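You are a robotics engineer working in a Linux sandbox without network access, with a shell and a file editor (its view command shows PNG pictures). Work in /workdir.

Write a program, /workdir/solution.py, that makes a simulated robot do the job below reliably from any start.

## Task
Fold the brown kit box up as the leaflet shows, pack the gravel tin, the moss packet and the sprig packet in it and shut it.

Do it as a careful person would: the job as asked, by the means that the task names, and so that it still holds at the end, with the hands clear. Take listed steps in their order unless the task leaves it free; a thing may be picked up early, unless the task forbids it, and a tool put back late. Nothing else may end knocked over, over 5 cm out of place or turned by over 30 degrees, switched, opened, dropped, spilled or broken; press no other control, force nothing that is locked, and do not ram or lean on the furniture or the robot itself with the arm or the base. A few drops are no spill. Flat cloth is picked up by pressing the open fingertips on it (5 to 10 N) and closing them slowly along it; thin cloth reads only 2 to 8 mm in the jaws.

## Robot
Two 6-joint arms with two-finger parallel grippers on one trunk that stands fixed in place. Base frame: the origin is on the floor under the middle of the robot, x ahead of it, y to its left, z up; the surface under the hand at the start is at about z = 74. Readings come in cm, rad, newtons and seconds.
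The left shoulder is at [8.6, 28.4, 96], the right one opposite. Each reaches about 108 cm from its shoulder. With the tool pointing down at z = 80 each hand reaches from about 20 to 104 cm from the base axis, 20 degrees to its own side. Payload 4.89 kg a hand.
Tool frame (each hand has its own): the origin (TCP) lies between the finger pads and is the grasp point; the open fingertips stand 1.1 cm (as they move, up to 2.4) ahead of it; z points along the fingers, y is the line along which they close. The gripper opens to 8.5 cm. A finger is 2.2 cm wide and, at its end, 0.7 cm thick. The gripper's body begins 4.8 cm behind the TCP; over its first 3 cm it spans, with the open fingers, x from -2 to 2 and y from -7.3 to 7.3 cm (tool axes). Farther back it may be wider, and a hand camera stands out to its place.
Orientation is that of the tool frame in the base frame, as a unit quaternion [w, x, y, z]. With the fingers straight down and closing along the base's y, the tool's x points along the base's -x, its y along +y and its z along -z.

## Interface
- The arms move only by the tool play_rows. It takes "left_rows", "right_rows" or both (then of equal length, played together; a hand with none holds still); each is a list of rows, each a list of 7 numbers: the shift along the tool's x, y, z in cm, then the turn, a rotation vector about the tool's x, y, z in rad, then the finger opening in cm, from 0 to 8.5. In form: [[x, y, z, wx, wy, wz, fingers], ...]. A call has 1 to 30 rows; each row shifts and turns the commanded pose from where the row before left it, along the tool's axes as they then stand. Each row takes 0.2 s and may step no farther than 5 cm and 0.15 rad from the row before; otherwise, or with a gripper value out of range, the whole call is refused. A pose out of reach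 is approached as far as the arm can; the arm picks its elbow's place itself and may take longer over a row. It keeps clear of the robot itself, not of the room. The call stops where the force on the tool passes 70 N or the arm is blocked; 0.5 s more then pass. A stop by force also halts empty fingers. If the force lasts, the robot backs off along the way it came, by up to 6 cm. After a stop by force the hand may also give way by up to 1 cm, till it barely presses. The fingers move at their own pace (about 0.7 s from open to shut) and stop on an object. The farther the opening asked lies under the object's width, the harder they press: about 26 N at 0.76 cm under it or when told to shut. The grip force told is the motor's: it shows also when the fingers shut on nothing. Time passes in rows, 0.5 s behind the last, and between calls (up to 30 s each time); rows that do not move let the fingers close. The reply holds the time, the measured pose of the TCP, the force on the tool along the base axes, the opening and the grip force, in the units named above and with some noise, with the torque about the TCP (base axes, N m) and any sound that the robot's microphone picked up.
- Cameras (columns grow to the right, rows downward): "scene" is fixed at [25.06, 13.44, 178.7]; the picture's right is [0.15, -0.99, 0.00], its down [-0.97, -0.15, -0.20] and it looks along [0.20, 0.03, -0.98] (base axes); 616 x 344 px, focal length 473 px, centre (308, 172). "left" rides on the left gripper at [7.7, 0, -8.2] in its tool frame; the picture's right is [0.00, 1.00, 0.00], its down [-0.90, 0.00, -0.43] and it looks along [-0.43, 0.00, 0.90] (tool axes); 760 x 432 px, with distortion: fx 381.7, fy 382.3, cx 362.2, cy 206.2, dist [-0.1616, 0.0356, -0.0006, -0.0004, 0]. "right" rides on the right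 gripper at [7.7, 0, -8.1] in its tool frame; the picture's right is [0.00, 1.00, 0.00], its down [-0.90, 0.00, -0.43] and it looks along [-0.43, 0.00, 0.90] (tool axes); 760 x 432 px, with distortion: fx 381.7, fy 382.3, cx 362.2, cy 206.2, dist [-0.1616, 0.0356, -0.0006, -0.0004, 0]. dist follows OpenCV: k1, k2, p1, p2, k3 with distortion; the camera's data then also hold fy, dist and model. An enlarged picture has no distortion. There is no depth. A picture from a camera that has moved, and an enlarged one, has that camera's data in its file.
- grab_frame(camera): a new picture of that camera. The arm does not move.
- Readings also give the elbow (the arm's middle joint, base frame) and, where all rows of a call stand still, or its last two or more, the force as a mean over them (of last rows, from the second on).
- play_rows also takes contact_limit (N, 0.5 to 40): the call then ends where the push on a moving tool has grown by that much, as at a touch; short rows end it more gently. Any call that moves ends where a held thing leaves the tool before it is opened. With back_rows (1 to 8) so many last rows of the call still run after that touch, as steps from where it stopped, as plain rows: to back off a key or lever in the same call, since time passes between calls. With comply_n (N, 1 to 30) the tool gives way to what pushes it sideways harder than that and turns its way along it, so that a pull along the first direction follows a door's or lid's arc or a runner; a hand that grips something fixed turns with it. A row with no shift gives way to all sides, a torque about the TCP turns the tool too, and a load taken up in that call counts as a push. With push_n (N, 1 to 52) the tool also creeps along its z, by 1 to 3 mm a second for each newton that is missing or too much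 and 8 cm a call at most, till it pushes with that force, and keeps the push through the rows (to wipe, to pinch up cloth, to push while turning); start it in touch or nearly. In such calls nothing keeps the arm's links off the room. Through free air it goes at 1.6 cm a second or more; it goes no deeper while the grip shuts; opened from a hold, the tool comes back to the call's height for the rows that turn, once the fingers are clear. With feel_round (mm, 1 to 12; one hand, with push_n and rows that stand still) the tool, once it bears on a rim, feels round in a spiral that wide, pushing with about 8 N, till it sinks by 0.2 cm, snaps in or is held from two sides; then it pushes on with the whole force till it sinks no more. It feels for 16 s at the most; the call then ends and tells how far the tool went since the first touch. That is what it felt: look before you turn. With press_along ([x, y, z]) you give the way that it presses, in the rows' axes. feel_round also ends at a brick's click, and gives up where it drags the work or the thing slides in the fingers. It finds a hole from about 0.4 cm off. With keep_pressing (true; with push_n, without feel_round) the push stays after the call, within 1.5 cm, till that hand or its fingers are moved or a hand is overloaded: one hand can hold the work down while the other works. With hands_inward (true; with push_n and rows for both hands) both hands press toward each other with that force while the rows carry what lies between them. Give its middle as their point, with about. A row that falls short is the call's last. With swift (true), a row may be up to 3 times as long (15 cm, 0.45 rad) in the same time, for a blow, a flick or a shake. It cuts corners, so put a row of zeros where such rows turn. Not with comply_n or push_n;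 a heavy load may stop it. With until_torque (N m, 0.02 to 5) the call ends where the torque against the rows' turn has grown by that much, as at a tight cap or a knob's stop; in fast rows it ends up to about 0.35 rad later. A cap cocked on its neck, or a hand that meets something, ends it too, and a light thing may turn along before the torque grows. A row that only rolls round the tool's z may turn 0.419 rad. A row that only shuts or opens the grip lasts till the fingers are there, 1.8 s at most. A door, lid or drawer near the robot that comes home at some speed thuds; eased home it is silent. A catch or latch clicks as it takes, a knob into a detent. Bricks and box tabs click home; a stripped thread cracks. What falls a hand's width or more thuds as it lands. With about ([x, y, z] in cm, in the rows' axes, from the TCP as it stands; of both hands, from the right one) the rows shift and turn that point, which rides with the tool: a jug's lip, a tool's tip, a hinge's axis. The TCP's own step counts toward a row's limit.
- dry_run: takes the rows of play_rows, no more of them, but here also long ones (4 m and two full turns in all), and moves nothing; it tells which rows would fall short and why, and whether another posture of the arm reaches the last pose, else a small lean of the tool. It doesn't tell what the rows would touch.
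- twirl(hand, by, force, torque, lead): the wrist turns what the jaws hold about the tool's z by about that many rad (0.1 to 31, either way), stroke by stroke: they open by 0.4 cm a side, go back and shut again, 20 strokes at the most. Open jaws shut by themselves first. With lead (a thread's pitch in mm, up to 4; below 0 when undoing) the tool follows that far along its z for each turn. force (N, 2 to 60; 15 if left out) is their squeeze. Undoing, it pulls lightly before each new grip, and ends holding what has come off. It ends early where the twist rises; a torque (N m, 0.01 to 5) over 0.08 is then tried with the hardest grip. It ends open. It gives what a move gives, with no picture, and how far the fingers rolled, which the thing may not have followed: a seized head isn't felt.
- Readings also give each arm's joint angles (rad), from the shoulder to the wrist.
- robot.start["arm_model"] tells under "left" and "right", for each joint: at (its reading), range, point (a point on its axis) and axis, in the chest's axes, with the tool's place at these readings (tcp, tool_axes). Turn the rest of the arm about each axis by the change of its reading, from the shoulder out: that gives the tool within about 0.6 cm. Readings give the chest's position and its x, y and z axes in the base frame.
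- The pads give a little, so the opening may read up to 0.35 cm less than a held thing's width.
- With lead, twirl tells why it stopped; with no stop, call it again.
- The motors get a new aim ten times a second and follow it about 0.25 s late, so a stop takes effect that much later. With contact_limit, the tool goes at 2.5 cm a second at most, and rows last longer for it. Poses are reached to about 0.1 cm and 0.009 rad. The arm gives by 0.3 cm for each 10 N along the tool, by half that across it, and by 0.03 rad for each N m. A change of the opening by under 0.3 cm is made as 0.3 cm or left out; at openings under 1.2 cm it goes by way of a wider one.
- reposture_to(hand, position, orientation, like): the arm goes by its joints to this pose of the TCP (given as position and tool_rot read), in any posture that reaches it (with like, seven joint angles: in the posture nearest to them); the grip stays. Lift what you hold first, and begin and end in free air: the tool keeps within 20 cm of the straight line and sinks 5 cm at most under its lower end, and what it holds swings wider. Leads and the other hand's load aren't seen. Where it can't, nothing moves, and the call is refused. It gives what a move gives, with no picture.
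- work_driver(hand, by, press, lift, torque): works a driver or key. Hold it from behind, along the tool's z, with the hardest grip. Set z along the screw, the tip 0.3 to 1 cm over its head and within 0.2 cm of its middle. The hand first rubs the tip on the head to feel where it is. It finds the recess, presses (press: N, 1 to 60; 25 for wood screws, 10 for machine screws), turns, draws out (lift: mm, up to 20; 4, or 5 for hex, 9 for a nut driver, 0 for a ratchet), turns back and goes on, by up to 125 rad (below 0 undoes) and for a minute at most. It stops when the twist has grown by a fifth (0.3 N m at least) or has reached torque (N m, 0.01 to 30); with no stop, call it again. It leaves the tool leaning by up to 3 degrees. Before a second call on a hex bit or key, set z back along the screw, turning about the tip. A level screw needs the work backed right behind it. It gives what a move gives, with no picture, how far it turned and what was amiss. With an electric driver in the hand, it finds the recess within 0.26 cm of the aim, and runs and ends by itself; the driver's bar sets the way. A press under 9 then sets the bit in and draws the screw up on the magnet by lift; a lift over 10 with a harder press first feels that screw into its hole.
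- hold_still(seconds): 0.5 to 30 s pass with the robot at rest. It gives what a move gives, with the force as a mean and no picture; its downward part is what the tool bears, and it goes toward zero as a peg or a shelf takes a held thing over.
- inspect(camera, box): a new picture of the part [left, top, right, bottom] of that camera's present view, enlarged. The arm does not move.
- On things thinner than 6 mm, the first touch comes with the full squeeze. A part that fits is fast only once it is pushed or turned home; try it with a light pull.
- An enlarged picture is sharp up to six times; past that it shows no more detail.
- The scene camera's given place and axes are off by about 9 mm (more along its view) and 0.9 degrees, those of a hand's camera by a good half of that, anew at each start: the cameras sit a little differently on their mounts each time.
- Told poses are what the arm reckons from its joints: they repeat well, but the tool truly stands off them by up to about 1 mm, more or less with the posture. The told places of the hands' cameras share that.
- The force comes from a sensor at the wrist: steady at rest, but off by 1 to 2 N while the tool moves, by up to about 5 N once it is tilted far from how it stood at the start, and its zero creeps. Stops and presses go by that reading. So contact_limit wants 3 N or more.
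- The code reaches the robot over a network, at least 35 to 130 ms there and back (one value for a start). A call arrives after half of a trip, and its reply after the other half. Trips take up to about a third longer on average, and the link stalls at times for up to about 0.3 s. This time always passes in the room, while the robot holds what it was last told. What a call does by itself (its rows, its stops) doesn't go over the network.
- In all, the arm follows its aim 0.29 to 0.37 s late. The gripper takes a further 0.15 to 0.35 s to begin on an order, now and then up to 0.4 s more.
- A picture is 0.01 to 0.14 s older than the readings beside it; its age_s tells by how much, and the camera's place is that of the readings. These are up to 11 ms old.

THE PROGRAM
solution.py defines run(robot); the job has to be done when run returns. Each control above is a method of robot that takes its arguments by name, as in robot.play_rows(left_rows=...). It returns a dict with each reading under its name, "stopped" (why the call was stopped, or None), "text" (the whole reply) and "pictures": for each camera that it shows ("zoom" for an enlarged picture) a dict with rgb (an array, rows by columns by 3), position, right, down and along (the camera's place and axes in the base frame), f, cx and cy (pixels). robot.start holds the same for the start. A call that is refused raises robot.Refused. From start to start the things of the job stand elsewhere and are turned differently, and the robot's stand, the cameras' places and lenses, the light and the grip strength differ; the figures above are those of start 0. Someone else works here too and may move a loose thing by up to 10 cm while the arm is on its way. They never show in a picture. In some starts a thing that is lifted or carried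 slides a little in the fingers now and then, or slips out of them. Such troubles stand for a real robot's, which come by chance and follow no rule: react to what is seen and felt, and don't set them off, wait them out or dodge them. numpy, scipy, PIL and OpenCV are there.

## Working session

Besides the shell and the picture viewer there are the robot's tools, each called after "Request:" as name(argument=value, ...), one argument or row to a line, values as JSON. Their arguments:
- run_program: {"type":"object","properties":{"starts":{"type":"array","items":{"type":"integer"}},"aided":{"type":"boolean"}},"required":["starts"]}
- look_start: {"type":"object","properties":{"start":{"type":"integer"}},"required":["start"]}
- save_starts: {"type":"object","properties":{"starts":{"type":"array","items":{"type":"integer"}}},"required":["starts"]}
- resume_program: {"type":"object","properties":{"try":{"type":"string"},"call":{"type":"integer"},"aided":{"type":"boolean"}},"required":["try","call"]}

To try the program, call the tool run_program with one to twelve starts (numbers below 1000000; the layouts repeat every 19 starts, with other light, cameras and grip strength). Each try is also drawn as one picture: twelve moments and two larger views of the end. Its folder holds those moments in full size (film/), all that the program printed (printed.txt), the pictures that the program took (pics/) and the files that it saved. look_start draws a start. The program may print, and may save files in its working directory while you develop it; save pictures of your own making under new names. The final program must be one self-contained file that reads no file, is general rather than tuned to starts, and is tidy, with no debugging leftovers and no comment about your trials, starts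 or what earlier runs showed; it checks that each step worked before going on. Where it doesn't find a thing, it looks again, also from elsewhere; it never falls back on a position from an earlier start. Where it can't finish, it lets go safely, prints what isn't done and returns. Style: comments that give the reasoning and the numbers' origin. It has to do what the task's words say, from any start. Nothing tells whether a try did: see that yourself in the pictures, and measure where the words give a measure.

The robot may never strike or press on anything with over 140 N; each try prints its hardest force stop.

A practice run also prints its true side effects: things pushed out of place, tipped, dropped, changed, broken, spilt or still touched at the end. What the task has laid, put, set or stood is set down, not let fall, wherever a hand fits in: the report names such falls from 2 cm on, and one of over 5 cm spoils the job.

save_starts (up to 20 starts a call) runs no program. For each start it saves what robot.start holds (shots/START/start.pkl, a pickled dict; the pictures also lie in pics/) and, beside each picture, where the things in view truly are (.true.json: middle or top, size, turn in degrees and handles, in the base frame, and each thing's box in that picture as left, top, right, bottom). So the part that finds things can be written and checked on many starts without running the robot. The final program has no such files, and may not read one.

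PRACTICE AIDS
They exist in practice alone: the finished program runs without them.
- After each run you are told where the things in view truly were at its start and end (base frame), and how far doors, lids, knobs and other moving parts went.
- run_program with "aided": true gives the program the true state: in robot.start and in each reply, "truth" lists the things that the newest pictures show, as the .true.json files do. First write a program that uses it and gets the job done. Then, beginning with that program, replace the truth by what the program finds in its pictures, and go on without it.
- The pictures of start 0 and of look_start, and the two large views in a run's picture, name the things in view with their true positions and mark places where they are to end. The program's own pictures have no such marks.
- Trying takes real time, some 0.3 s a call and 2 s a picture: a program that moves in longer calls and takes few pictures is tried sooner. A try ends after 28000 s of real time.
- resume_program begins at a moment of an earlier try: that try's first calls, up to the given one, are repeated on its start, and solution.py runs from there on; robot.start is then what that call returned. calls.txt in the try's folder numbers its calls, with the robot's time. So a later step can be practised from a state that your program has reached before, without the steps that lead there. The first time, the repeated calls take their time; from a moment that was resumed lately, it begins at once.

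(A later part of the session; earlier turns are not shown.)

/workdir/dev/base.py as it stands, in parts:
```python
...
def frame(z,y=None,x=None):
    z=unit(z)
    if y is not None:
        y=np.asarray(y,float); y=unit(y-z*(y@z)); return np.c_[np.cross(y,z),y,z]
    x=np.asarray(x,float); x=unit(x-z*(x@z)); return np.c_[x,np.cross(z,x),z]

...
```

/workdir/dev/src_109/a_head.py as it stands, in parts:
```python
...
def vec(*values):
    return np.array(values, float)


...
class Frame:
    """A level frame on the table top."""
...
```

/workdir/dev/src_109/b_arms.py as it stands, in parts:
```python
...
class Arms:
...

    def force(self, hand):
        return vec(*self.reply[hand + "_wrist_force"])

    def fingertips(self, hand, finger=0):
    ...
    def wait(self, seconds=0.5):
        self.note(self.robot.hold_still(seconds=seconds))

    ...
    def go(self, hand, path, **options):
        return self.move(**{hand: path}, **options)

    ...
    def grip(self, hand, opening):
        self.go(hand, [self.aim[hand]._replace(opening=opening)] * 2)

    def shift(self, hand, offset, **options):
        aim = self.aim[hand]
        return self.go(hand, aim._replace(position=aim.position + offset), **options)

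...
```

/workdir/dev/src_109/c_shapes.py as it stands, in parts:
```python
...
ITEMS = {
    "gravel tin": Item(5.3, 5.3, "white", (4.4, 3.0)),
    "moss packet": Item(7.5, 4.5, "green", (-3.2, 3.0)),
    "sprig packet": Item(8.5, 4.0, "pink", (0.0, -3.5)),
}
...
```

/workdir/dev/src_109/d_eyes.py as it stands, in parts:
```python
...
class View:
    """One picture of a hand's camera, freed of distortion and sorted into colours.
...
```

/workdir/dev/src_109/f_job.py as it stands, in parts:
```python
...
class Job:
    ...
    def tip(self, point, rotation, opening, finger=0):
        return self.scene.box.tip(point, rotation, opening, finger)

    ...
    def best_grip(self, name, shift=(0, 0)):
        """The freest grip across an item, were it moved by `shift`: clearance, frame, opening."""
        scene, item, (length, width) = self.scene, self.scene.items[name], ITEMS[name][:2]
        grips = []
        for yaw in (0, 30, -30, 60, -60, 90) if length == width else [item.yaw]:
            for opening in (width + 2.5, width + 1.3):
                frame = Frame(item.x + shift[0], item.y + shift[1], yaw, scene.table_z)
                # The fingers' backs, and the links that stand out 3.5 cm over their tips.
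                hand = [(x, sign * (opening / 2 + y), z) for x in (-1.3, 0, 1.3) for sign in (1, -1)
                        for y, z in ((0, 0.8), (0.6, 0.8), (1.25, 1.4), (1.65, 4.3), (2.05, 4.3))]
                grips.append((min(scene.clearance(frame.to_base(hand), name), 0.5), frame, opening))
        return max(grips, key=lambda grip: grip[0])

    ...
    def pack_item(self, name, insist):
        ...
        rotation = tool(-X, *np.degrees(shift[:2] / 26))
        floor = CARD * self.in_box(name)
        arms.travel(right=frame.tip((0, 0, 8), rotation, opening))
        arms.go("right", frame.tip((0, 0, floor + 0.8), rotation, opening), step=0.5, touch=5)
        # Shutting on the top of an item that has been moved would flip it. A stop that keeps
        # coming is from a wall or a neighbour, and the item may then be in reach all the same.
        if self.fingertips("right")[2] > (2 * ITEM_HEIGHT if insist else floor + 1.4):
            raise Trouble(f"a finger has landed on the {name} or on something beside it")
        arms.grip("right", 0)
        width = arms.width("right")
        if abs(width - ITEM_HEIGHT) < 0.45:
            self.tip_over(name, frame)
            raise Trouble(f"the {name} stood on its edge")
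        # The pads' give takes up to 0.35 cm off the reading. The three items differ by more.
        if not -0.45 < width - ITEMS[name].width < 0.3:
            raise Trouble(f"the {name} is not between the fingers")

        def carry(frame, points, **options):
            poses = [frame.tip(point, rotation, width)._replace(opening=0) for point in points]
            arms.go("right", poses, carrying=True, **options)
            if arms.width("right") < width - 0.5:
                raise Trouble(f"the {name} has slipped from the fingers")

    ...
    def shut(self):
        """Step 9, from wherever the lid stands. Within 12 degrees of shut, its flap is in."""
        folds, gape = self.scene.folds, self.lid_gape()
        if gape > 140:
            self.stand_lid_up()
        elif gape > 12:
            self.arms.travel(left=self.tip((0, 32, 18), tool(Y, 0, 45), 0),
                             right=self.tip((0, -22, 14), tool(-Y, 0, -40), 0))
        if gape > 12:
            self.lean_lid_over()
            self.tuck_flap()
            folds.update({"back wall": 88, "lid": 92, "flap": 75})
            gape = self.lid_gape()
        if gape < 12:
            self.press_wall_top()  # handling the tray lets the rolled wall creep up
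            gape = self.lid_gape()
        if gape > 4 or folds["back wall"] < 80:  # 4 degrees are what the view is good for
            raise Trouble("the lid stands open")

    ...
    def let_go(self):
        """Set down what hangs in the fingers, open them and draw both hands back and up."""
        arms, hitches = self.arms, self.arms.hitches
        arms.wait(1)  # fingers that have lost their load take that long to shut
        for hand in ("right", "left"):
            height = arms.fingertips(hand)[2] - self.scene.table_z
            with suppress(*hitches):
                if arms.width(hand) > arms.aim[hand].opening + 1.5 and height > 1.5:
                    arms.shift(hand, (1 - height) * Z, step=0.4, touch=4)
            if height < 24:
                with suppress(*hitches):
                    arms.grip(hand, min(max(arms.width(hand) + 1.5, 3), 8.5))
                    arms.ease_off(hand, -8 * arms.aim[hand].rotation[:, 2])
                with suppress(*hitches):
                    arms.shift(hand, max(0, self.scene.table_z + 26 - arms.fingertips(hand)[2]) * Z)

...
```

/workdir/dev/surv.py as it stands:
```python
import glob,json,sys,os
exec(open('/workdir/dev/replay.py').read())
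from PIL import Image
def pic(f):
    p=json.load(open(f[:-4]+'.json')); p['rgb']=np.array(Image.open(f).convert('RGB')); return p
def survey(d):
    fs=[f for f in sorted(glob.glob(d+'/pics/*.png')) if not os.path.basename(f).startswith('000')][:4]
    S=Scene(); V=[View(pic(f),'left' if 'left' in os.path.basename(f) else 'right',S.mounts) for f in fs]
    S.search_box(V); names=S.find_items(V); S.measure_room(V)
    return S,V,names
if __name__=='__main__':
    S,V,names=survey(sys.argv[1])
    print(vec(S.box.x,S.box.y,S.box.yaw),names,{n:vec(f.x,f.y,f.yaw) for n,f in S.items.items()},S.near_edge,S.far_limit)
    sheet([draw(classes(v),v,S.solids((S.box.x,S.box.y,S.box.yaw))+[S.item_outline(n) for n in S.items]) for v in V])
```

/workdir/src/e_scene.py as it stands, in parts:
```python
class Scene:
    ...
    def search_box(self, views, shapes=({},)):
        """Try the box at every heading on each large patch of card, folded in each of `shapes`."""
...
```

```bash
cd /workdir && cat src/e_scene* ; cat dev/endfit.py; cat dev/z_debug.py; cat dev/stepnames.txt
```

```text
class Scene:
    """What is known of the table: the box's pose and creases, the items, the room there is."""

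    def __init__(self):
        self.mounts = {hand: np.zeros(6) for hand in HANDS}  # shift in cm, turn in degrees
        self.table_z = 74.0  # as the robot's data sheet has it, until a finger has felt it
        self.box = None
        self.folds = {}
        self.items = {}
        self.near_edge = self.far_limit = None

    def solids(self, values, creases=()):
        """The box at the pose values[:3], with the rest as the angles of `creases`."""
        frame = Frame(*values[:3], self.table_z)
        return [frame.to_base(solid)
                for solid in box_solids({**self.folds, **dict(zip(creases, values[3:]))})]

    def search_box(self, views, shapes=({},)):
        """Try the box at every heading on each large patch of card, folded in each of `shapes`."""
        def score(values):
            return overlap(views, self.solids(values), card=1)

        # The flat blank covers 1480 cm2 and the shut box 350; the arms may hide half of either.
        patches = [patch for view in views
                   for patch in view.patches("card", self.table_z, 150, 3000)]
        if not patches:
            raise Trouble("no brown card in sight")
        found = []
        for shape in shapes:
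            self.folds.update(shape)
            middle = np.concatenate(box_solids(self.folds))[:, 1].mean()
            starts = [(x + middle * sin(yaw), y - middle * cos(yaw), yaw)
                      for x, y in patches for yaw in range(-180, 180, 30)]
            starts.sort(key=score, reverse=True)
            if self.box is not None:
                starts.insert(0, (self.box.x, self.box.y, self.box.yaw))
            found += [(*climb(score, start, (4, 4, 8)), shape) for start in starts[:6]]
        pose, _, shape = max(found, key=lambda entry: entry[1])
        self.box = Frame(*pose, self.table_z)
        self.folds.update(shape)

    def misfit(self, views, solids):
        """Table seen inside the outline, and card 6 to 25 px outside it, per card inside it."""
        card = table = stray = 0
        for view in views:
            cover = view.cover(solids)
            near, far = (cv2.dilate(cover, np.ones((size, size))) for size in (13, 51))
            card += view.count(cover, card=1)
            table += view.count(cover, table=1)
            stray += view.count(far - near, card=1)
        return max(table, stray) / max(card, 1)

    def fit_box(self, views, creases=()):
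        """Measure the box's pose, and the angles of `creases`; gives how far it has moved."""
        def solids_of(values):
            return self.solids(values, creases)

        expected = vec(self.box.x, self.box.y, self.box.yaw,
                       *(self.folds.get(name, 0) for name in creases))

        def score(values):
            # A panel hidden within the outline stays at the angle that is expected of it.
            return (overlap(views, solids_of(values), card=1)
                    - 2 * np.abs(values - expected)[3:].sum())

        guess = expected
        for index in range(3, len(guess)):
            guess = max([guess] + [np.where(np.arange(len(guess)) == index, angle, guess)
                                   for angle in range(0, 121, 15)], key=score)
        guess, _ = climb(score, guess, (2, 2, 4) + (12,) * len(creases), halvings=3)
        values, errors, misses = fit_edges(views, solids_of, guess,
                                           vec(3, 3, 5, *[4] * len(creases)))
        # The fingers pass edges at 0.7 cm, so the fit has to be sure to a fifth of that. A wrong
        # fit leaves well over 7 % of the card unexplained, a right one only its blurred rim.
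        close = np.abs(np.concatenate(misses)) < 2
        if (close.sum() < 25 or errors[:2].max() > 0.15 or errors[2] > 0.5
                or self.misfit(views, solids_of(values)) > 0.07):
            raise Trouble("the box is not seen where and as it should be")
        before, self.box = self.box, Frame(*values[:3], self.table_z)
        self.folds.update(zip(creases, values[3:]))
        return self.box.gap(before)

    def calibrate(self, views):
        """Fit both cameras' mounts, which are told only to about 0.5 cm and 0.5 degrees.

        Only the true mounts let all the views agree on one pose of the blank.
        """
        def solids_of(values):
            self.mounts.update(zip(HANDS, values[3:].reshape(2, 6)))
            return self.solids(values)

        guess = vec(self.box.x, self.box.y, self.box.yaw, *np.zeros(12))
        values, _, misses = fit_edges(views, solids_of, guess, vec(3, 3, 5, *[0.5] * 12),
                                      reaches=(30, 20, 12, 6, 3, 3))
        # Glare may blind a view or two; a wrong fit finds next to no edges in most of them.
        if sum(np.count_nonzero(np.abs(part) < 2) < 15 for part in misses) > 2:
            solids_of(guess)
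            raise Trouble("the views of the blank disagree")
        self.box = Frame(*values[:3], self.table_z)

    def item_solids(self, name, values, margin=1.0):
        frame = Frame(*values, self.table_z)
        return [frame.to_base(item_solid(name) * (margin, margin, 1))]

    def fit_item(self, view, name):
        """An item's pose by its colour and outline and how clear it is, or None if it is unseen."""
        length, width, colour, _ = ITEMS[name]
        own = {"white": 1, colour: 1}
        # Its own colour round it counts double against it. That rules out the corners and scraps
        # of the leaflet, which is as white as the tin.
        around = {"table": 1, "card": 1, "green": 1, "pink": 1, colour: -2}

        def score(values):
            return overlap([view], self.item_solids(name, values), card=-1, **own)

        def clearness(values):
            """The lesser of the right colours' shares inside the outline and round it."""
            inside = view.cover(self.item_solids(name, values))
            ring = view.cover(self.item_solids(name, values, 1.5)) & (1 - inside)
            area = cv2.countNonZero(inside)
            if area <= 400 or not ring.any() or view.count(inside, **{colour: 1}) <= area / 20:
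                return 0
            return min(view.count(inside, **own) / area,
                       view.count(ring, **around) / cv2.countNonZero(ring))

        starts = [(x, y, yaw) for x, y in view.patches(colour, self.table_z + ITEM_HEIGHT, 3, 80)
                  for yaw in ((0,) if length == width else (0, 45, 90, 135))]
        starts.sort(key=clearness, reverse=True)
        found = [climb(score, start, (1, 1, 0 if length == width else 16), halvings=5)[0]
                 for start in starts[:3]]
        best = max(found, key=clearness, default=None)
        if best is None or clearness(best) < 0.6:  # print and shaded sides take up to a third
            return None
        return best, clearness(best)

    def find_items(self, views):
        """The items in sight. The tin, being merely white, is looked for last.

        Each view is fitted by itself: until their mounts are known, the two cameras may differ by
        half a packet's width.
        """
        seen = []
        for name in reversed(ITEMS):
            fits = [self.fit_item(view, name) for view in views]
            if any(fits):
                best = max(filter(None, fits), key=lambda fit: fit[1])
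                x, y, yaw = best[0]
                self.items[name] = Frame(x, y, (yaw + 90) % 180 - 90, self.table_z)
                seen.append(name)
                for view, fit in zip(views, fits):  # the glare on a packet is not the tin
                    outline = self.item_solids(name, (fit or best)[0])
                    view.colour["white"] &= view.cover(outline) == 0
        return seen

    def item_outline(self, name):
        return self.items[name].to_base(item_solid(name))

    def clearance(self, points, name):
        """The least level distance of `points` from the box and the items other than `name`."""
        solids = (self.solids((self.box.x, self.box.y, self.box.yaw))[1:]
                  + [self.item_outline(other) for other in self.items if other != name])
        return min((-cv2.pointPolygonTest(outline, point[:2], True) for solid in solids
                    for outline in [cv2.convexHull(np.float32(solid[:, :2]))]
                    for point in points if point[2] < solid[:, 2].max()), default=np.inf)

    def measure_room(self, views):
        """The table's near edge, and the least x at which something stands behind the blank."""
        xs, ys = np.arange(5, 75, 0.5), np.arange(-20, 62.0)
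        grid = np.stack(np.broadcast_arrays(xs, ys[:, None], self.table_z), axis=-1)
        known = (self.solids((self.box.x, self.box.y, self.box.yaw))
                 + [self.item_outline(name) for name in self.items])
        table = free = False
        for view in views:
            pixels = view.project(grid)
            # The margin takes in the error of the cameras' mounts, about 1 cm on the table.
            things = cv2.dilate(view.cover(known), np.ones((17, 17)))
            table = table | (view.sample(view.colour["table"], pixels) > 0.5)
            free = free | table | (view.sample(things, pixels) > 0.5)
        # The arms hide the edge in many rows of the grid, which only ever makes it seem farther.
        self.near_edge = np.percentile(xs[table.argmax(axis=1)], 25)
        blocked = cv2.erode(np.uint8(~free), np.ones((3, 3))) & (xs > self.box.x)
        blocked[:, -1] = 1
        # The leaflet's stand hides the table right to the back; a small thing beside the blank
        # has free table behind it and does not count.
        labels = cv2.connectedComponents(blocked)[1]
        self.far_limit = xs[(labels == labels[0, -1]).any(axis=0)].min() - 0.5
        if self.far_limit - self.near_edge < 2 * (HALF_X + WALL + 1.5):
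            raise Trouble("no room is seen for the blank and a finger on either side")


import sys
exec(open('/workdir/dev/surv.py').read().split("if __name__")[0])
cv2.setNumThreads(1)
def hand(f): return 'left' if 'left' in os.path.basename(f) else 'right'
def calibrated(d):
    fs=[f for f in sorted(glob.glob(d+'/pics/*.png')) if not os.path.basename(f).startswith('000')]
    k=0
    while hand(fs[k])=='left' and hand(fs[k+1])=='right': k+=2
    S=Scene(); V=[View(pic(f),hand(f),S.mounts) for f in fs[k-12:k]]
    S.search_box(V[:2]); S.fit_box(V[:2]); S.calibrate(V[2:])
    return S,fs
def pairs(fs): return [(a,b) for a,b in zip(fs,fs[1:]) if hand(a)=='left' and hand(b)=='right' and int(os.path.basename(b)[:3])-int(os.path.basename(a)[:3])<=2]
SHUT={**TRAY,'far back ear':88,'near back ear':88,'far wing':92,'near wing':92,'back wall':88,'lid':92,'flap':75}
if __name__=='__main__':
    S,fs=calibrated(sys.argv[1]); print(S.mounts)
    S.folds.update(SHUT); ims=[]
    P=pairs(fs)[-int(sys.argv[2]):]
    S.search_box([View(pic(f),hand(f),S.mounts) for f in P[0]])
    for pr in P:
        V=[View(pic(f),hand(f),S.mounts) for f in pr]
        try: S.fit_box(V,BACK)
        except Trouble as e: print(e)
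        print([os.path.basename(f) for f in pr],vec(S.box.x,S.box.y,S.box.yaw),vec(S.folds['back wall'],S.folds['lid']),180-S.folds['back wall']-S.folds['lid'])
    so=S.solids((S.box.x,S.box.y,S.box.yaw))
    sheet([draw(straight({'pics':[(0,pic(f))]},0),v,so) for f,v in zip(pr,V)]+[draw(classes(v),v,so) for v in V])

# ================= development only
import pickle, time as _time
np.set_printoptions(precision=2, suppress=True, linewidth=220)
_PIV={'back wall':(0,9.65),'front wall':(0,-9.65),'left side':(-9.15,0),'right side':(9.15,0)}
_SH={'left side':'NS','right side':'FS','left front ear':'NFE','right front ear':'FFE','left back ear':'NBE','right back ear':'FBE','front wall':'FW','wall top':'WT','inner wall':'IW','back wall':'BW','lid':'LID','left lid wing':'NW','right lid wing':'FWG','lid flap':'FL'}
_TN={'near side':'left side','far side':'right side','near front ear':'left front ear','far front ear':'right front ear','near back ear':'left back ear','far back ear':'right back ear','near wing':'left lid wing','far wing':'right lid wing','flap':'lid flap'}
class Spy:
    def __init__(s,robot):
        s.r=robot; s.start=robot.start; s.Refused=robot.Refused; s.n=0; s.T={}; s.log=open('log.txt','w'); s.job=None; s.last={}; s.see(robot.start); s.ang={}; s.t=0
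    def see(s,r):
        t=r.get('truth')
        if t is None: return
        if isinstance(t,dict): t=t['things']
        s.T={x['name'].replace('brown kit box ',''):x for x in t}; s.last.update(s.T)
    def true_box(s):
        T=s.T
        if 'brown kit box' not in T: return None
        A=[(0,0)];B=[T['brown kit box']['centre'][:2]]
        for n in _PIV:
            if n in T: A.append(_PIV[n]);B.append(T[n]['pivot'][:2])
        A=np.array(A,float);B=np.array(B,float); a=A-A.mean(0); b=B-B.mean(0)
        ang=np.arctan2((a[:,0]*b[:,1]-a[:,1]*b[:,0]).sum(),(a*b).sum()) if len(A)>2 else np.radians(T['brown kit box']['yaw'])
        R=np.array([[np.cos(ang),-np.sin(ang)],[np.sin(ang),np.cos(ang)]])
        return np.r_[B.mean(0)-R@A.mean(0),np.degrees(ang)]
    def changes(s,full=False):
        o=''
        for k,v in _SH.items():
            if k in s.last:
                a=s.last[k]['now']
                if (full and abs(a)>1) or abs(a-s.ang.get(k,0))>=1: o+=f' {v}={a:.0f}'; s.ang[k]=a
        return o
    def __getattr__(s,name):
        f=getattr(s.r,name)
        def call(**kw):
            r=f(**kw); s.n+=1; s.see(r); s.t=r.get('time_s',s.t)
            if name!='grab_frame' and s.job:
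                o=f'{s.n:4d} {s.t:5.0f} {name[:4]}'
                box=s.job.scene.box or Frame(0,0,0,74); old=s.job.arms.reply; s.job.arms.reply=r
                for h in HANDS:
                    if h+'_rows' in kw: o+=f" {h[0]}{box.from_base(s.job.arms.fingertips(h))} w{r[h+'_grip_width']:.2f} F{np.round(np.array(r[h+'_wrist_force'])@box.rotation).astype(int)}"
                s.job.arms.reply=old
                o+=s.changes(); tb=s.true_box()
                if tb is not None:
                    d=tb-(box.x,box.y,box.yaw)
                    if np.abs(d*(1,1,.3)).max()>0.25: o+=f' off{d}'
                    if s.T['brown kit box']['tilt']: o+=f" tilt{s.T['brown kit box']['tilt']}"
                if r.get('stopped'): o+=' STOP '+(r['stopped'][:70] if 'as was asked' not in r['stopped'] else 'touch')
                o+=''.join(' '+l for l in r['text'].splitlines() if l.startswith('heard'))
                print(o,file=s.log,flush=True)
            return r
        return call
def instrument(job,spy):
    spy.job=job; S=job.scene; k=[0]
    def say(*a):
        print(*a,file=spy.log,flush=True)
    pic=job.arms.picture; recent={}
    def picture(hand):
        p=pic(hand); recent[hand]=p; return p
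    job.arms.picture=picture
    vw=job.views
    def views(*hands):
        vs=vw(*hands)
        for v in vs: v.raw=recent[v.hand]
        return vs
    job.views=views
    def wrap(name):
        f=getattr(S,name)
        def g(views,*a,**kw):
            k[0]+=1; st=state(job); err=None
            try: return f(views,*a,**kw)
            except Trouble as e: err=e; raise
            finally:
                if SAVE or err: pickle.dump(dict(fn=name,args=a,state=st,pics=[(v.hand,v.raw) for v in views],truth=dict(spy.last),tb=spy.true_box()),open(f'f{k[0]:03d}_{name}.pkl','wb'))
                o=f'   #{k[0]} {name}'; tb=spy.true_box(); b=S.box
                if name=='find_item':
                    it=S.items.get(a[0]); t=spy.last.get(a[0]); o+=f' {a[0]} '+(f'{vec(it.x,it.y,it.yaw)}' if it else 'none')
                    if it and t: o+=f" err {vec(it.x-t['centre'][0],it.y-t['centre'][1],(it.yaw-t['yaw']+90)%180-90)}"
                elif name=='measure_room': o+=f' edge {S.near_edge} far {S.far_limit} leaflet {spy.last.get("leaflet",{}).get("centre")} {spy.last.get("leaflet",{}).get("yaw")}'
                elif b:
                    o+=f' {vec(b.x,b.y,b.yaw)} z{S.table_z:.2f}'+(f' err {vec(b.x,b.y,b.yaw)-tb}' if tb is not None else '')
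                    for c in (a[0] if a and name=='fit_box' else ()): o+=f" {c}={S.folds.get(c,0):.0f}/{spy.last.get(_TN.get(c,c),{}).get('now')}"
                    if name=='calibrate': o+=f' {S.mounts}'
                say(o,err or '')
        setattr(S,name,g)
    for n in('search_box','fit_box','calibrate','find_item','measure_room'): wrap(n)
    def step(name):
        f=getattr(job,name)
        def g(*a,**kw):
            say(f'== {name} call {spy.n}'+spy.changes(True))
            print(name,spy.n,repr(state(job)),file=open('states.txt','a'))
            try: return f(*a,**kw)
            except Trouble as e: say('!! trouble in',name,':',e); raise
        g.__name__=name; setattr(job,name,g)
    for n in STEP_NAMES: step(n)
def state(job):
    S=job.scene; fr=lambda b:b and [float(b.x),float(b.y),float(b.yaw),float(b.table_z)]
    return dict(mounts={h:[float(x) for x in m] for h,m in S.mounts.items()},table_z=float(S.table_z),box=fr(S.box),folds={k:float(v) for k,v in S.folds.items()},items={k:fr(v) for k,v in S.items.items()},near_edge=S.near_edge and float(S.near_edge),far_limit=S.far_limit and float(S.far_limit),set_down=sorted(job.set_down),clicks=job.arms.clicks,place=fr(job.place),openings={h:float(job.arms.aim[h].opening) for h in HANDS})
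def restore(S,st):
    S.mounts.update({h:vec(*m) for h,m in st['mounts'].items()}); S.table_z=st['table_z']; S.box=st['box'] and Frame(*st['box']); S.folds=dict(st['folds']); S.items={k:Frame(*v) for k,v in st['items'].items()}; S.near_edge=st['near_edge']; S.far_limit=st['far_limit']
def run(robot):
    t0=_time.time(); spy=Spy(robot); job=Job(spy); instrument(job,spy)
    names=STEP_NAMES[STEP_NAMES.index(FIRST):STEP_NAMES.index(LAST)+1]
    if STATE:
        restore(job.scene,STATE); job.set_down=set(STATE.get('set_down',())); job.arms.clicks=STATE.get('clicks',2*(STATE['folds'].get('wall top',0)==90)); job.place=STATE.get('place') and Frame(*STATE['place']) or job.scene.box
        for h in HANDS: job.arms.aim[h]=job.arms.aim[h]._replace(opening=STATE['openings'][h])
    try:
        if hasattr(job,'work'): job.work([getattr(job,n) for n in names])
        else:
            for n in names: getattr(job,n)()
    except Trouble as e: print('TROUBLE',e)
    print('end',spy.n,'calls',f'{spy.t:.0f} s sim, {_time.time()-t0:.0f} s real',spy.changes(True))
survey square_up calibrate raise_sides fold_front_ears fold_back_ears roll_front_wall raise_back_wall pack draw_tray_over fold_wings_and_flap shut
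```

```bash
cd /workdir && for r in 111 112 113 114; do for d in runs/${r}_*; do echo == $d; head -c 1500 $d/printed.txt; done; done; cat dev/surv.py | head -40
```

```text
== runs/111_start68
6.99 0.1 [33.74, 1.02, 76.33]
5.5 5.48 0.1 [-0.4, -0.1, 0.9] None []
5.0 5.0 0.0 [-0.3, -0.2, 1.0] None []
4.7 4.66 0.0 [-0.1, -0.3, 1.2] None []
4.4 4.4 0.2 [-0.3, -0.5, 1.0] None []
4.1 4.11 0.8 [-0.3, -0.1, 1.2] None []
3.8 4.07 9.4 [-0.4, -0.3, 1.3] None []
3.5 4.03 23.7 [-0.3, -0.3, 1.5] None []
3.0 4.0 41.9 [-0.1, -0.3, 1.1] None []
0 4.0 41.8 [-0.2, -0.4, 1.2] None []
time_s: 517.7
left_position: [47.42, 51.08, 103.07]
left_tool_rot: [0.004, 0.695, 0.719, 0.002]
left_wrist_force: [-0.9, -0.5, 0.3]
left_mean force: [-1.18, -0.32, 0.05]
left_moment: [0.05, -0.13, -0.01]
left_grip_width: 8.47
left_finger_force: 0.0
left_joint angles: [-0.541, -0.183, 0.0, 2.026, 1.852, 1.566, -2.077]
left_elbow: [-0.2, 37.4, 137.78]
right_position: [33.74, 1.02, 76.36]
right_tool_rot: [0.003, -0.618, 0.786, 0.0]
right_wrist_force: [-0.2, -0.4, 1.2]
right_mean force: [-0.34, -0.31, 1.29]
right_moment: [0.06, -0.04, 0.01]
right_grip_width: 4.0
right_finger_force: 41.8
right_joint angles: [0.733, 0.463, 0.0, 2.135, 2.604, 1.571, -0.599]
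right_elbow: [19.6, -28.81, 134.0]
right joints allow a turn about the tool's z of: [3.665, -2.443]
chest position: [0.02, 0.01, 95.99]
chest axes: [[1.0, 0.0, 0.0], [0.0, 1.0, 0.0], [0.0, 0.0, 1.0]]
4.0 42.3
== runs/112_start68
{'name': 'gravel tin', 'centre': [50.3, 26.2, 75.3], 'size': [5.3, 5.3, 2.0], 'yaw': 84.0, 'tilt': 0, 'foot_top_z': [74.3, 76.3]}
{'name': 'moss packet', 'centre': [33.4, 1.1, 75.0], 'size': [7.5, 4.5, 2.0], 'yaw': 76.0, 'tilt': 0, 'foot_top_z': [74.0, 76.0]}
{'name': 'sprig packet', 'centre': [51.6, -15.7, 75.0], 'size': [8.5, 4.0, 2.0], 'yaw': 34.0, 'tilt': 0, 'foot_top_z': [74.0, 76.0]}
== runs/113_start68
7.03 0.1 [33.36, 1.01, 76.45] [0.7, -0.6, 1.6] None
{'name': 'moss packet', 'centre': [33.1, 1.1, 75.0], 'size': [7.5, 4.5, 2.0], 'yaw': 76.0, 'tilt': 0, 'foot_top_z': [74.0, 76.0]}
== runs/114_start68
4.3 ((4.48, 5.1), (4.48, 4.3)) then at 4.2: (4.48, 7.0)
4.2 ((4.48, 8.4), (4.48, 8.3)) then at 4.2: (4.48, 8.6)
4.1 ((4.44, 12.0), (4.44, 11.9)) then at 4.2: (4.44, 9.1)
4.0 ((4.44, 15.5), (4.44, 16.0)) then at 4.2: (4.48, 7.0)
3.9 ((4.4, 21.4), (4.4, 20.9)) then at 4.2: (4.44, 7.6)
3.8 ((4.4, 26.2), (4.4, 26.0)) then at 4.2: (4.44, 8.5)
3.7 ((4.4, 27.3), (4.4, 27.1)) then at 4.2: (4.44, 8.8)
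3.6 ((4.37, 27.0), (4.37, 26.7)) then at 4.2: (4.4, 5.7)
3.5 ((4.29, 34.0), (4.29, 34.0)) then at 4.2: (4.37, 6.6)
import glob,json,sys,os
exec(open('/workdir/dev/replay.py').read())
from PIL import Image
def pic(f):
    p=json.load(open(f[:-4]+'.json')); p['rgb']=np.array(Image.open(f).convert('RGB')); return p
def survey(d):
    fs=[f for f in sorted(glob.glob(d+'/pics/*.png')) if not os.path.basename(f).startswith('000')][:4]
    S=Scene(); V=[View(pic(f),'left' if 'left' in os.path.basename(f) else 'right',S.mounts) for f in fs]
    S.search_box(V); names=S.find_items(V); S.measure_room(V)
    return S,V,names
if __name__=='__main__':
    S,V,names=survey(sys.argv[1])
    print(vec(S.box.x,S.box.y,S.box.yaw),names,{n:vec(f.x,f.y,f.yaw) for n,f in S.items.items()},S.near_edge,S.far_limit)
    sheet([draw(classes(v),v,S.solids((S.box.x,S.box.y,S.box.yaw))+[S.item_outline(n) for n in S.items]) for v in V])
```

```bash
cd /workdir && cp -r src dev/src_110 && python3 - <<'EOF'
import re
p='src/b_arms.py'; s=open(p).read()
s=s.replace('''    def force(self, hand):
        return vec(*self.reply[hand + "_wrist_force"])
''','''    def grip_force(self, hand):
        return self.reply[hand + "_finger_force"]

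    def holds_item(self, hand):
        """Fingers shut on card or on nothing press too, but stand under 1.5 cm apart."""
        return self.grip_force(hand) > 4 and self.width(hand) > 1.5

    def force(self, hand):
        return vec(*self.reply[hand + "_wrist_force"])
''')
s=s.replace('''    def shift(self, hand, offset, **options):
''','''    def grip_gently(self, hand, first):
        """Close in small steps from the opening `first`, till something pushes back.

        A packet keeps a dent from 27 N on. A step of 0.4 cm adds some 16 N to 8 N at the most.
        """
        for opening in np.arange(first, 1, -0.4):
            self.grip(hand, opening)
            if self.grip_force(hand) > 8:
                return

    def shift(self, hand, offset, **options):
''')
open(p,'w').write(s)
p='src/f_job.py'; s=open(p).read()
s=s.replace('''                # The fingers' backs, and the links that stand out 3.5 cm over their tips.
                hand = [(x, sign * (opening / 2 + y), z) for x in (-1.3, 0, 1.3) for sign in (1, -1)
                        for y, z in ((0, 0.8), (0.6, 0.8), (1.25, 1.4), (1.65, 4.3), (2.05, 4.3))]
''','''                # The fingertips and the gap they close over, their backs, and the links above.
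                profile = [(y, 0.8) for y in np.arange(0.6, (width - opening) / 2, -0.25)]
                profile += [(1.25, 1.4), (1.65, 4.3), (2.05, 4.3)]
                hand = [(x, sign * (opening / 2 + y), z)
                        for x in (-1.3, 0, 1.3) for sign in (1, -1) for y, z in profile]
''')
s=s.replace('''        arms.grip("right", 0)
        width = arms.width("right")
''','''        arms.grip_gently("right", ITEMS[name].width + 1.1)
        width, squeeze = arms.width("right"), arms.aim["right"].opening
''')
s=s.replace('''            poses = [frame.tip(point, rotation, width)._replace(opening=0) for point in points]
            arms.go("right", poses, carrying=True, **options)
            if arms.width("right") < width - 0.5:
''','''            arms.go("right", [frame.tip(point, rotation, width)._replace(opening=squeeze)
                              for point in points], carrying=True, **options)
            if not arms.holds_item("right"):
''')
s=s.replace('''        arms.wait(1)  # fingers that have lost their load take that long to shut
''','''        arms.wait(1)  # fingers that have lost their load take that long to come to rest
''')
s=s.replace('''                if arms.width(hand) > arms.aim[hand].opening + 1.5 and height > 1.5:
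''','''                if arms.holds_item(hand) and height > 1.5:
''')
open(p,'w').write(s)
p='dev/z_debug.py'; s=open(p).read()
s=s.replace('''                if name=='find_item':
                    it=S.items.get(a[0]); t=spy.last.get(a[0]); o+=f' {a[0]} '+(f'{vec(it.x,it.y,it.yaw)}' if it else 'none')
                    if it and t: o+=f" err {vec(it.x-t['centre'][0],it.y-t['centre'][1],(it.yaw-t['yaw']+90)%180-90)}"
''','''                if name=='find_items':
                    for nm,it in S.items.items():
                        t=spy.last.get(nm); o+=f' {nm[:5]} {vec(it.x,it.y,it.yaw)}'
                        if t: o+=f" err {vec(it.x-t['centre'][0],it.y-t['centre'][1],(it.yaw-t['yaw']+90)%180-90)}"
''').replace("'find_item','measure_room'","'find_items','measure_room'").replace("""w{r[h+'_grip_width']:.2f} F""","""w{r[h+'_grip_width']:.2f} g{r[h+'_finger_force']:.0f} F""")
open(p,'w').write(s)
EOF
diff -r src dev/src_110; cat dev/replay.py; ls runs | tail -40
```

```text
diff -r src/b_arms.py dev/src_110/b_arms.py
38,44d37
<     def grip_force(self, hand):
<         return self.reply[hand + "_finger_force"]
< 
<     def holds_item(self, hand):
<         """Fingers shut on card or on nothing press too, but stand under 1.5 cm apart."""
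<         return self.grip_force(hand) > 4 and self.width(hand) > 1.5
< 
159,168d151
< 
<     def grip_gently(self, hand, first):
<         """Close in small steps from the opening `first`, till something pushes back.
< 
<         A packet keeps a dent from 27 N on. A step of 0.4 cm adds some 16 N to 8 N at the most.
<         """
<         for opening in np.arange(first, 1, -0.4):
<             self.grip(hand, opening)
<             if self.grip_force(hand) > 8:
<                 return
diff -r src/f_job.py dev/src_110/f_job.py
544,548c544,546
<                 # The fingertips and the gap they close over, their backs, and the links above.
<                 profile = [(y, 0.8) for y in np.arange(0.6, (width - opening) / 2, -0.25)]
<                 profile += [(1.25, 1.4), (1.65, 4.3), (2.05, 4.3)]
<                 hand = [(x, sign * (opening / 2 + y), z)
<                         for x in (-1.3, 0, 1.3) for sign in (1, -1) for y, z in profile]
---
>                 # The fingers' backs, and the links that stand out 3.5 cm over their tips.
>                 hand = [(x, sign * (opening / 2 + y), z) for x in (-1.3, 0, 1.3) for sign in (1, -1)
>                         for y, z in ((0, 0.8), (0.6, 0.8), (1.25, 1.4), (1.65, 4.3), (2.05, 4.3))]
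596,597c594,595
<         arms.grip_gently("right", ITEMS[name].width + 1.1)
<         width, squeeze = arms.width("right"), arms.aim["right"].opening
---
>         arms.grip("right", 0)
>         width = arms.width("right")
606,608c604,606
<             arms.go("right", [frame.tip(point, rotation, width)._replace(opening=squeeze)
<                               for point in points], carrying=True, **options)
<             if not arms.holds_item("right"):
---
>             poses = [frame.tip(point, rotation, width)._replace(opening=0) for point in points]
>             arms.go("right", poses, carrying=True, **options)
>             if arms.width("right") < width - 0.5:
784c782
<         arms.wait(1)  # fingers that have lost their load take that long to come to rest
---
>         arms.wait(1)  # fingers that have lost their load take that long to shut
788c786
<                 if arms.holds_item(hand) and height > 1.5:
---
>                 if arms.width(hand) > arms.aim[hand].opening + 1.5 and height > 1.5:
import glob,pickle,sys,time
for f in sorted(glob.glob('/workdir/src/*.py')): exec(open(f).read())
np.set_printoptions(precision=2, suppress=True, linewidth=220)
exec('def state'+open('/workdir/dev/z_debug.py').read().split('def state')[1].split('def run')[0])
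def load(path):
    d=pickle.load(open(path,'rb')); S=Scene(); restore(S,d['state'])
    return d,S,[View(p,h,S.mounts) for h,p in d['pics']]
def find(run,start,k): return glob.glob(f'/workdir/runs/{run:03d}_start{start}/f{k:03d}_*.pkl')[0]
def straight(d,i):
    p=d['pics'][i][1]; K=vec([p['f'],0,p['cx']],[0,p['fy'],p['cy']],[0,0,1]); N=vec([p['f'],0,480],[0,p['f'],280],[0,0,1])
    return cv2.remap(np.ascontiguousarray(p['rgb'][:,:,::-1]),*cv2.initUndistortRectifyMap(K,vec(*p['dist']),None,N,(960,560),cv2.CV_32FC1),cv2.INTER_LINEAR)
def classes(v):
    im=np.zeros((560,960,3),np.uint8)
    for k,c in (('table',(120,110,0)),('card',(60,120,190)),('green',(0,255,0)),('pink',(255,0,255)),('white',(255,255,255))): im[v.colour[k]]=c
    return im
def draw(im,v,solids,col=(0,0,255)):
    px,hs=v.hulls(solids)
    for h in hs: cv2.polylines(im,[np.int32(px[h]*16)],True,col,1,cv2.LINE_AA,4)
    return im
def sheet(ims,cols=2,sc=1):
    ims=[cv2.resize(i,None,fx=sc,fy=sc,interpolation=cv2.INTER_AREA) for i in ims]
    while len(ims)%cols: ims.append(ims[0]*0)
    cv2.imwrite('/workdir/pics/m.png',np.vstack([np.hstack(ims[i:i+cols]) for i in range(0,len(ims),cols)]))
103_start1141
103_start35
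104_start35
105_start1066
106_start1137
107_start1141
108_start41
108_start42
108_start43
108_start44
108_start45
108_start46
108_start47
108_start48
108_start49
108_start50
109_start51
109_start52
109_start53
109_start54
109_start55
109_start56
109_start57
109_start58
109_start59
109_start60
110_start56
110_start61
110_start62
110_start63
110_start64
110_start65
110_start66
110_start67
110_start68
110_start69
111_start68
112_start68
113_start68
114_start68
```

```bash
cd /workdir && python3 - <<'EOF'
p='dev/endfit.py'; s=open(p).read()
s=s.replace("""    S.search_box([View(pic(f),hand(f),S.mounts) for f in P[0]])
""","""    V0=[View(pic(f),hand(f),S.mounts) for f in P[0]]
    S.search_box(V0); S.box=Frame(S.box.x,S.box.y,(S.box.yaw+90)%180-90,S.table_z)
""")
s=s.replace("; print(S.mounts)","")
s=s.replace("        print([os.path","        print(sys.argv[1][-11:],[os.path")
open(p,'w').write(s)
EOF
nproc; cat runs/110_start56/printed.txt | head -20; python3 dev/endfit.py runs/110_start56 6
```

```text
2
Trying again: the moss packet is not between the fingers
Trouble in shut: the lid stands open
Trouble in shut: the lid stands open
Trouble in shut: the lid stands open
Trouble in shut: the lid stands open
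Not done: shut
110_start56 ['451_left.png', '452_right.png'] [40.48 -8.46  1.23] [86.02 89.77] 4.207569566886335
110_start56 ['455_left.png', '456_right.png'] [40.44 -8.47  1.26] [85.93 89.85] 4.212281806861185
110_start56 ['464_left.png', '465_right.png'] [40.45 -8.47  1.21] [85.8  90.06] 4.139128304516447
110_start56 ['469_left.png', '470_right.png'] [40.48 -8.45  1.26] [86.21 89.69] 4.0989920725836555
110_start56 ['473_left.png', '474_right.png'] [40.47 -8.46  1.3 ] [86.03 89.84] 4.135707712453581
110_start56 ['481_left.png', '482_right.png'] [40.51 -8.45  1.34] [86.25 89.71] 4.039788878916212
```

```bash
cd /workdir && ls -d runs/108_* runs/109_* runs/110_* | grep -v -e 109_start56 -e start68 | xargs -P 2 -I{} sh -c 'timeout 200 python3 dev/endfit.py {} 2 2>&1 | tail -2' | cut -c1-120; ls runs/110_start56
```

```text
108_start42 ['399_left.png', '400_right.png'] [47.53 -8.03  0.54] [85.35 91.23] 3.420194381778373
108_start42 ['408_left.png', '409_right.png'] [47.57 -8.04  0.56] [84.95 91.4 ] 3.6544267387891978
108_start41 ['407_left.png', '408_right.png'] [46.27 -7.66 -0.37] [85.69 92.17] 2.1353747719732468
108_start41 ['416_left.png', '417_right.png'] [46.27 -7.66 -0.35] [86.08 98.05] -4.129046079702974
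108_start43 ['397_left.png', '398_right.png'] [46.08 -8.19  0.85] [86.33 92.22] 1.4566414161347723
108_start43 ['406_left.png', '407_right.png'] [46.11 -8.2   0.94] [86.85 92.48] 0.6646356801844036
108_start44 ['416_left.png', '417_right.png'] [53.44 -8.21 -0.92] [87.12 92.2 ] 0.679809401584194
108_start44 ['424_left.png', '425_right.png'] [53.45 -8.18 -0.88] [87.14 92.41] 0.45176089340085923
108_start45 ['407_left.png', '408_right.png'] [48.63 -8.41  0.01] [87.76 92.  ] 0.23605254696119005
108_start45 ['416_left.png', '417_right.png'] [48.65 -8.4  -0.  ] [87.82 92.11] 0.07104915646110044
108_start46 ['437_left.png', '438_right.png'] [46.1  -8.29 -0.13] [86.78 92.14] 1.0846051517926725
108_start46 ['446_left.png', '447_right.png'] [46.1  -8.31 -0.09] [87.3  92.35] 0.35201378969084374
108_start47 ['418_left.png', '419_right.png'] [39.92 -8.19  0.12] [86.2  92.18] 1.6171641453218086
108_start47 ['426_left.png', '427_right.png'] [39.94 -8.19  0.15] [86.05 92.39] 1.5599139510644449
108_start48 ['417_left.png', '418_right.png'] [45.96 -8.16 -0.69] [85.76 92.26] 1.9859607070934544
108_start48 ['425_left.png', '426_right.png'] [45.98 -8.18 -0.64] [85.27 92.51] 2.217761953391559
108_start49 ['399_left.png', '400_right.png'] [45.95 -8.53  0.26] [88.01 92.12] -0.12791990092003402
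108_start49 ['408_left.png', '409_right.png'] [45.95 -8.52  0.31] [88.22 95.3 ] -3.5187848201939858
108_start50 ['413_left.png', '414_right.png'] [46.1  -7.88 -0.85] [86.95 92.1 ] 0.9525248290147061
108_start50 ['421_left.png', '422_right.png'] [46.08 -7.92 -0.84] [86.9  92.26] 0.8403673009436403
109_start51 ['406_left.png', '407_right.png'] [54.11 -8.44 -0.12] [88.86 95.95] -4.814996710721701
109_start51 ['414_left.png', '415_right.png'] [54.11 -8.4  -0.11] [89.45 95.97] -5.422665455113773
109_start52 ['418_left.png', '419_right.png'] [49.16 -7.47 -0.35] [85.72 90.52] 3.752615632914555
109_start52 ['426_left.png', '427_right.png'] [49.18 -7.49 -0.21] [85.68 90.6 ] 3.717405226651792
109_start53 ['420_left.png', '421_right.png'] [54.08 -8.69  0.24] [85.95 92.3 ] 1.7491918584660056
109_start53 ['428_left.png', '429_right.png'] [54.09 -8.71  0.33] [86.04 92.55] 1.4124266721887437
109_start54 ['442_left.png', '443_right.png'] [48.68 -8.   -1.15] [87.  92.1] 0.8932669087868419
109_start54 ['451_left.png', '452_right.png'] [48.69 -7.96 -1.21] [87.17 92.23] 0.6064801305814598
109_start57 ['406_left.png', '407_right.png'] [48.62 -7.61 -0.73] [85.79 90.91] 3.2952858577189375
109_start57 ['414_left.png', '415_right.png'] [48.62 -7.63 -0.66] [85.57 98.92] -4.485113853124531
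109_start55 ['398_left.png', '399_right.png'] [39.44 -8.44 -1.04] [87.45 89.57] 2.979586804866628
109_start55 ['407_left.png', '408_right.png'] [39.48 -8.5  -0.93] [87.58 89.5 ] 2.922962318954717
109_start58 ['400_left.png', '401_right.png'] [42.78 -7.52  0.17] [87.12 92.3 ] 0.5785001689123561
109_start58 ['409_left.png', '410_right.png'] [42.77 -7.52  0.12] [87.12 92.6 ] 0.2747185554567295
109_start59 ['427_left.png', '428_right.png'] [43.63 -8.12 -0.26] [87.2  92.11] 0.6962875912964535
109_start59 ['436_left.png', '437_right.png'] [43.67 -8.15 -0.21] [86.7  92.32] 0.9787097281144526
109_start60 ['398_left.png', '399_right.png'] [46.14 -8.49  0.7 ] [87.06 92.16] 0.7778646320439577
109_start60 ['407_left.png', '408_right.png'] [46.16 -8.48  0.81] [86.98 95.31] -2.293222897927677
110_start56 ['473_left.png', '474_right.png'] [40.47 -8.46  1.29] [86.04 89.83] 4.133193053871338
110_start56 ['481_left.png', '482_right.png'] [40.51 -8.45  1.34] [86.25 89.71] 4.039415004487651
110_start62 ['550_left.png', '551_right.png'] [46.09 -7.79 -0.27] [85.96 92.16] 1.8720840721810958
110_start62 ['559_left.png', '560_right.png'] [46.12 -7.77 -0.18] [86.03 92.38] 1.5978821360312878
110_start61 ['503_left.png', '504_right.png'] [49.2  -7.15  0.18] [85.02 91.69] 3.285670897992617
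110_start61 ['511_left.png', '512_right.png'] [49.21 -7.51  0.44] [85.24 91.51] 3.2414858133203097
110_start63 ['418_left.png', '419_right.png'] [54.1  -8.55 -0.42] [87.21 92.2 ] 0.585116837330304
110_start63 ['426_left.png', '427_right.png'] [54.1  -8.57 -0.51] [87.29 92.45] 0.26048519284026384
110_start64 ['436_left.png', '437_right.png'] [47.94 -7.97 -0.01] [85.51 91.05] 3.4376380339364943
110_start64 ['444_left.png', '445_right.png'] [47.98 -7.98 -0.01] [85.82 90.89] 3.2900180736694296
110_start65 ['423_left.png', '424_right.png'] [46.11 -7.86 -1.3 ] [87.39 92.07] 0.5351040616389895
110_start65 ['431_left.png', '432_right.png'] [46.11 -7.85 -1.24] [87.44 92.14] 0.4238327370479169
110_start66 ['402_left.png', '403_right.png'] [40.83 -8.42  0.62] [87.31 92.22] 0.4697535695058974
110_start66 ['411_left.png', '412_right.png'] [40.87 -8.43  0.65] [87.22 92.52] 0.26224292702987384
110_start67 ['417_left.png', '418_right.png'] [46.18 -8.23  0.04] [87.   92.18] 0.8188273502265986
110_start67 ['425_left.png', '426_right.png'] [46.22 -8.24  0.03] [86.99 97.97] -4.961869495078446
110_start69 ['417_left.png', '418_right.png'] [45.95 -8.16 -0.66] [87.61 92.15] 0.23729758419491986
110_start69 ['425_left.png', '426_right.png'] [45.99 -8.13 -0.54] [87.61 92.3 ] 0.09379430050162796
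calls.txt
film
film.png
pics
printed.txt
solution.py
```

```bash
cd /workdir && python3 - <<'EOF'
p='src/f_job.py'; s=open(p).read()
s=s.replace('''        if gape > 4 or folds["back wall"] < 80:  # 4 degrees are what the view is good for
''','''        # The lid's edge shows only once it is over the walls' outline: good for about 6 degrees.
        if gape > 6 or folds["back wall"] < 80:
''')
open(p,'w').write(s)
EOF
./mk.py final && awk 'length>100' solution.py | wc -l && python3 -m pyflakes solution.py 2>&1 | head
```

```text
0
python3.13: No module named pyflakes
```

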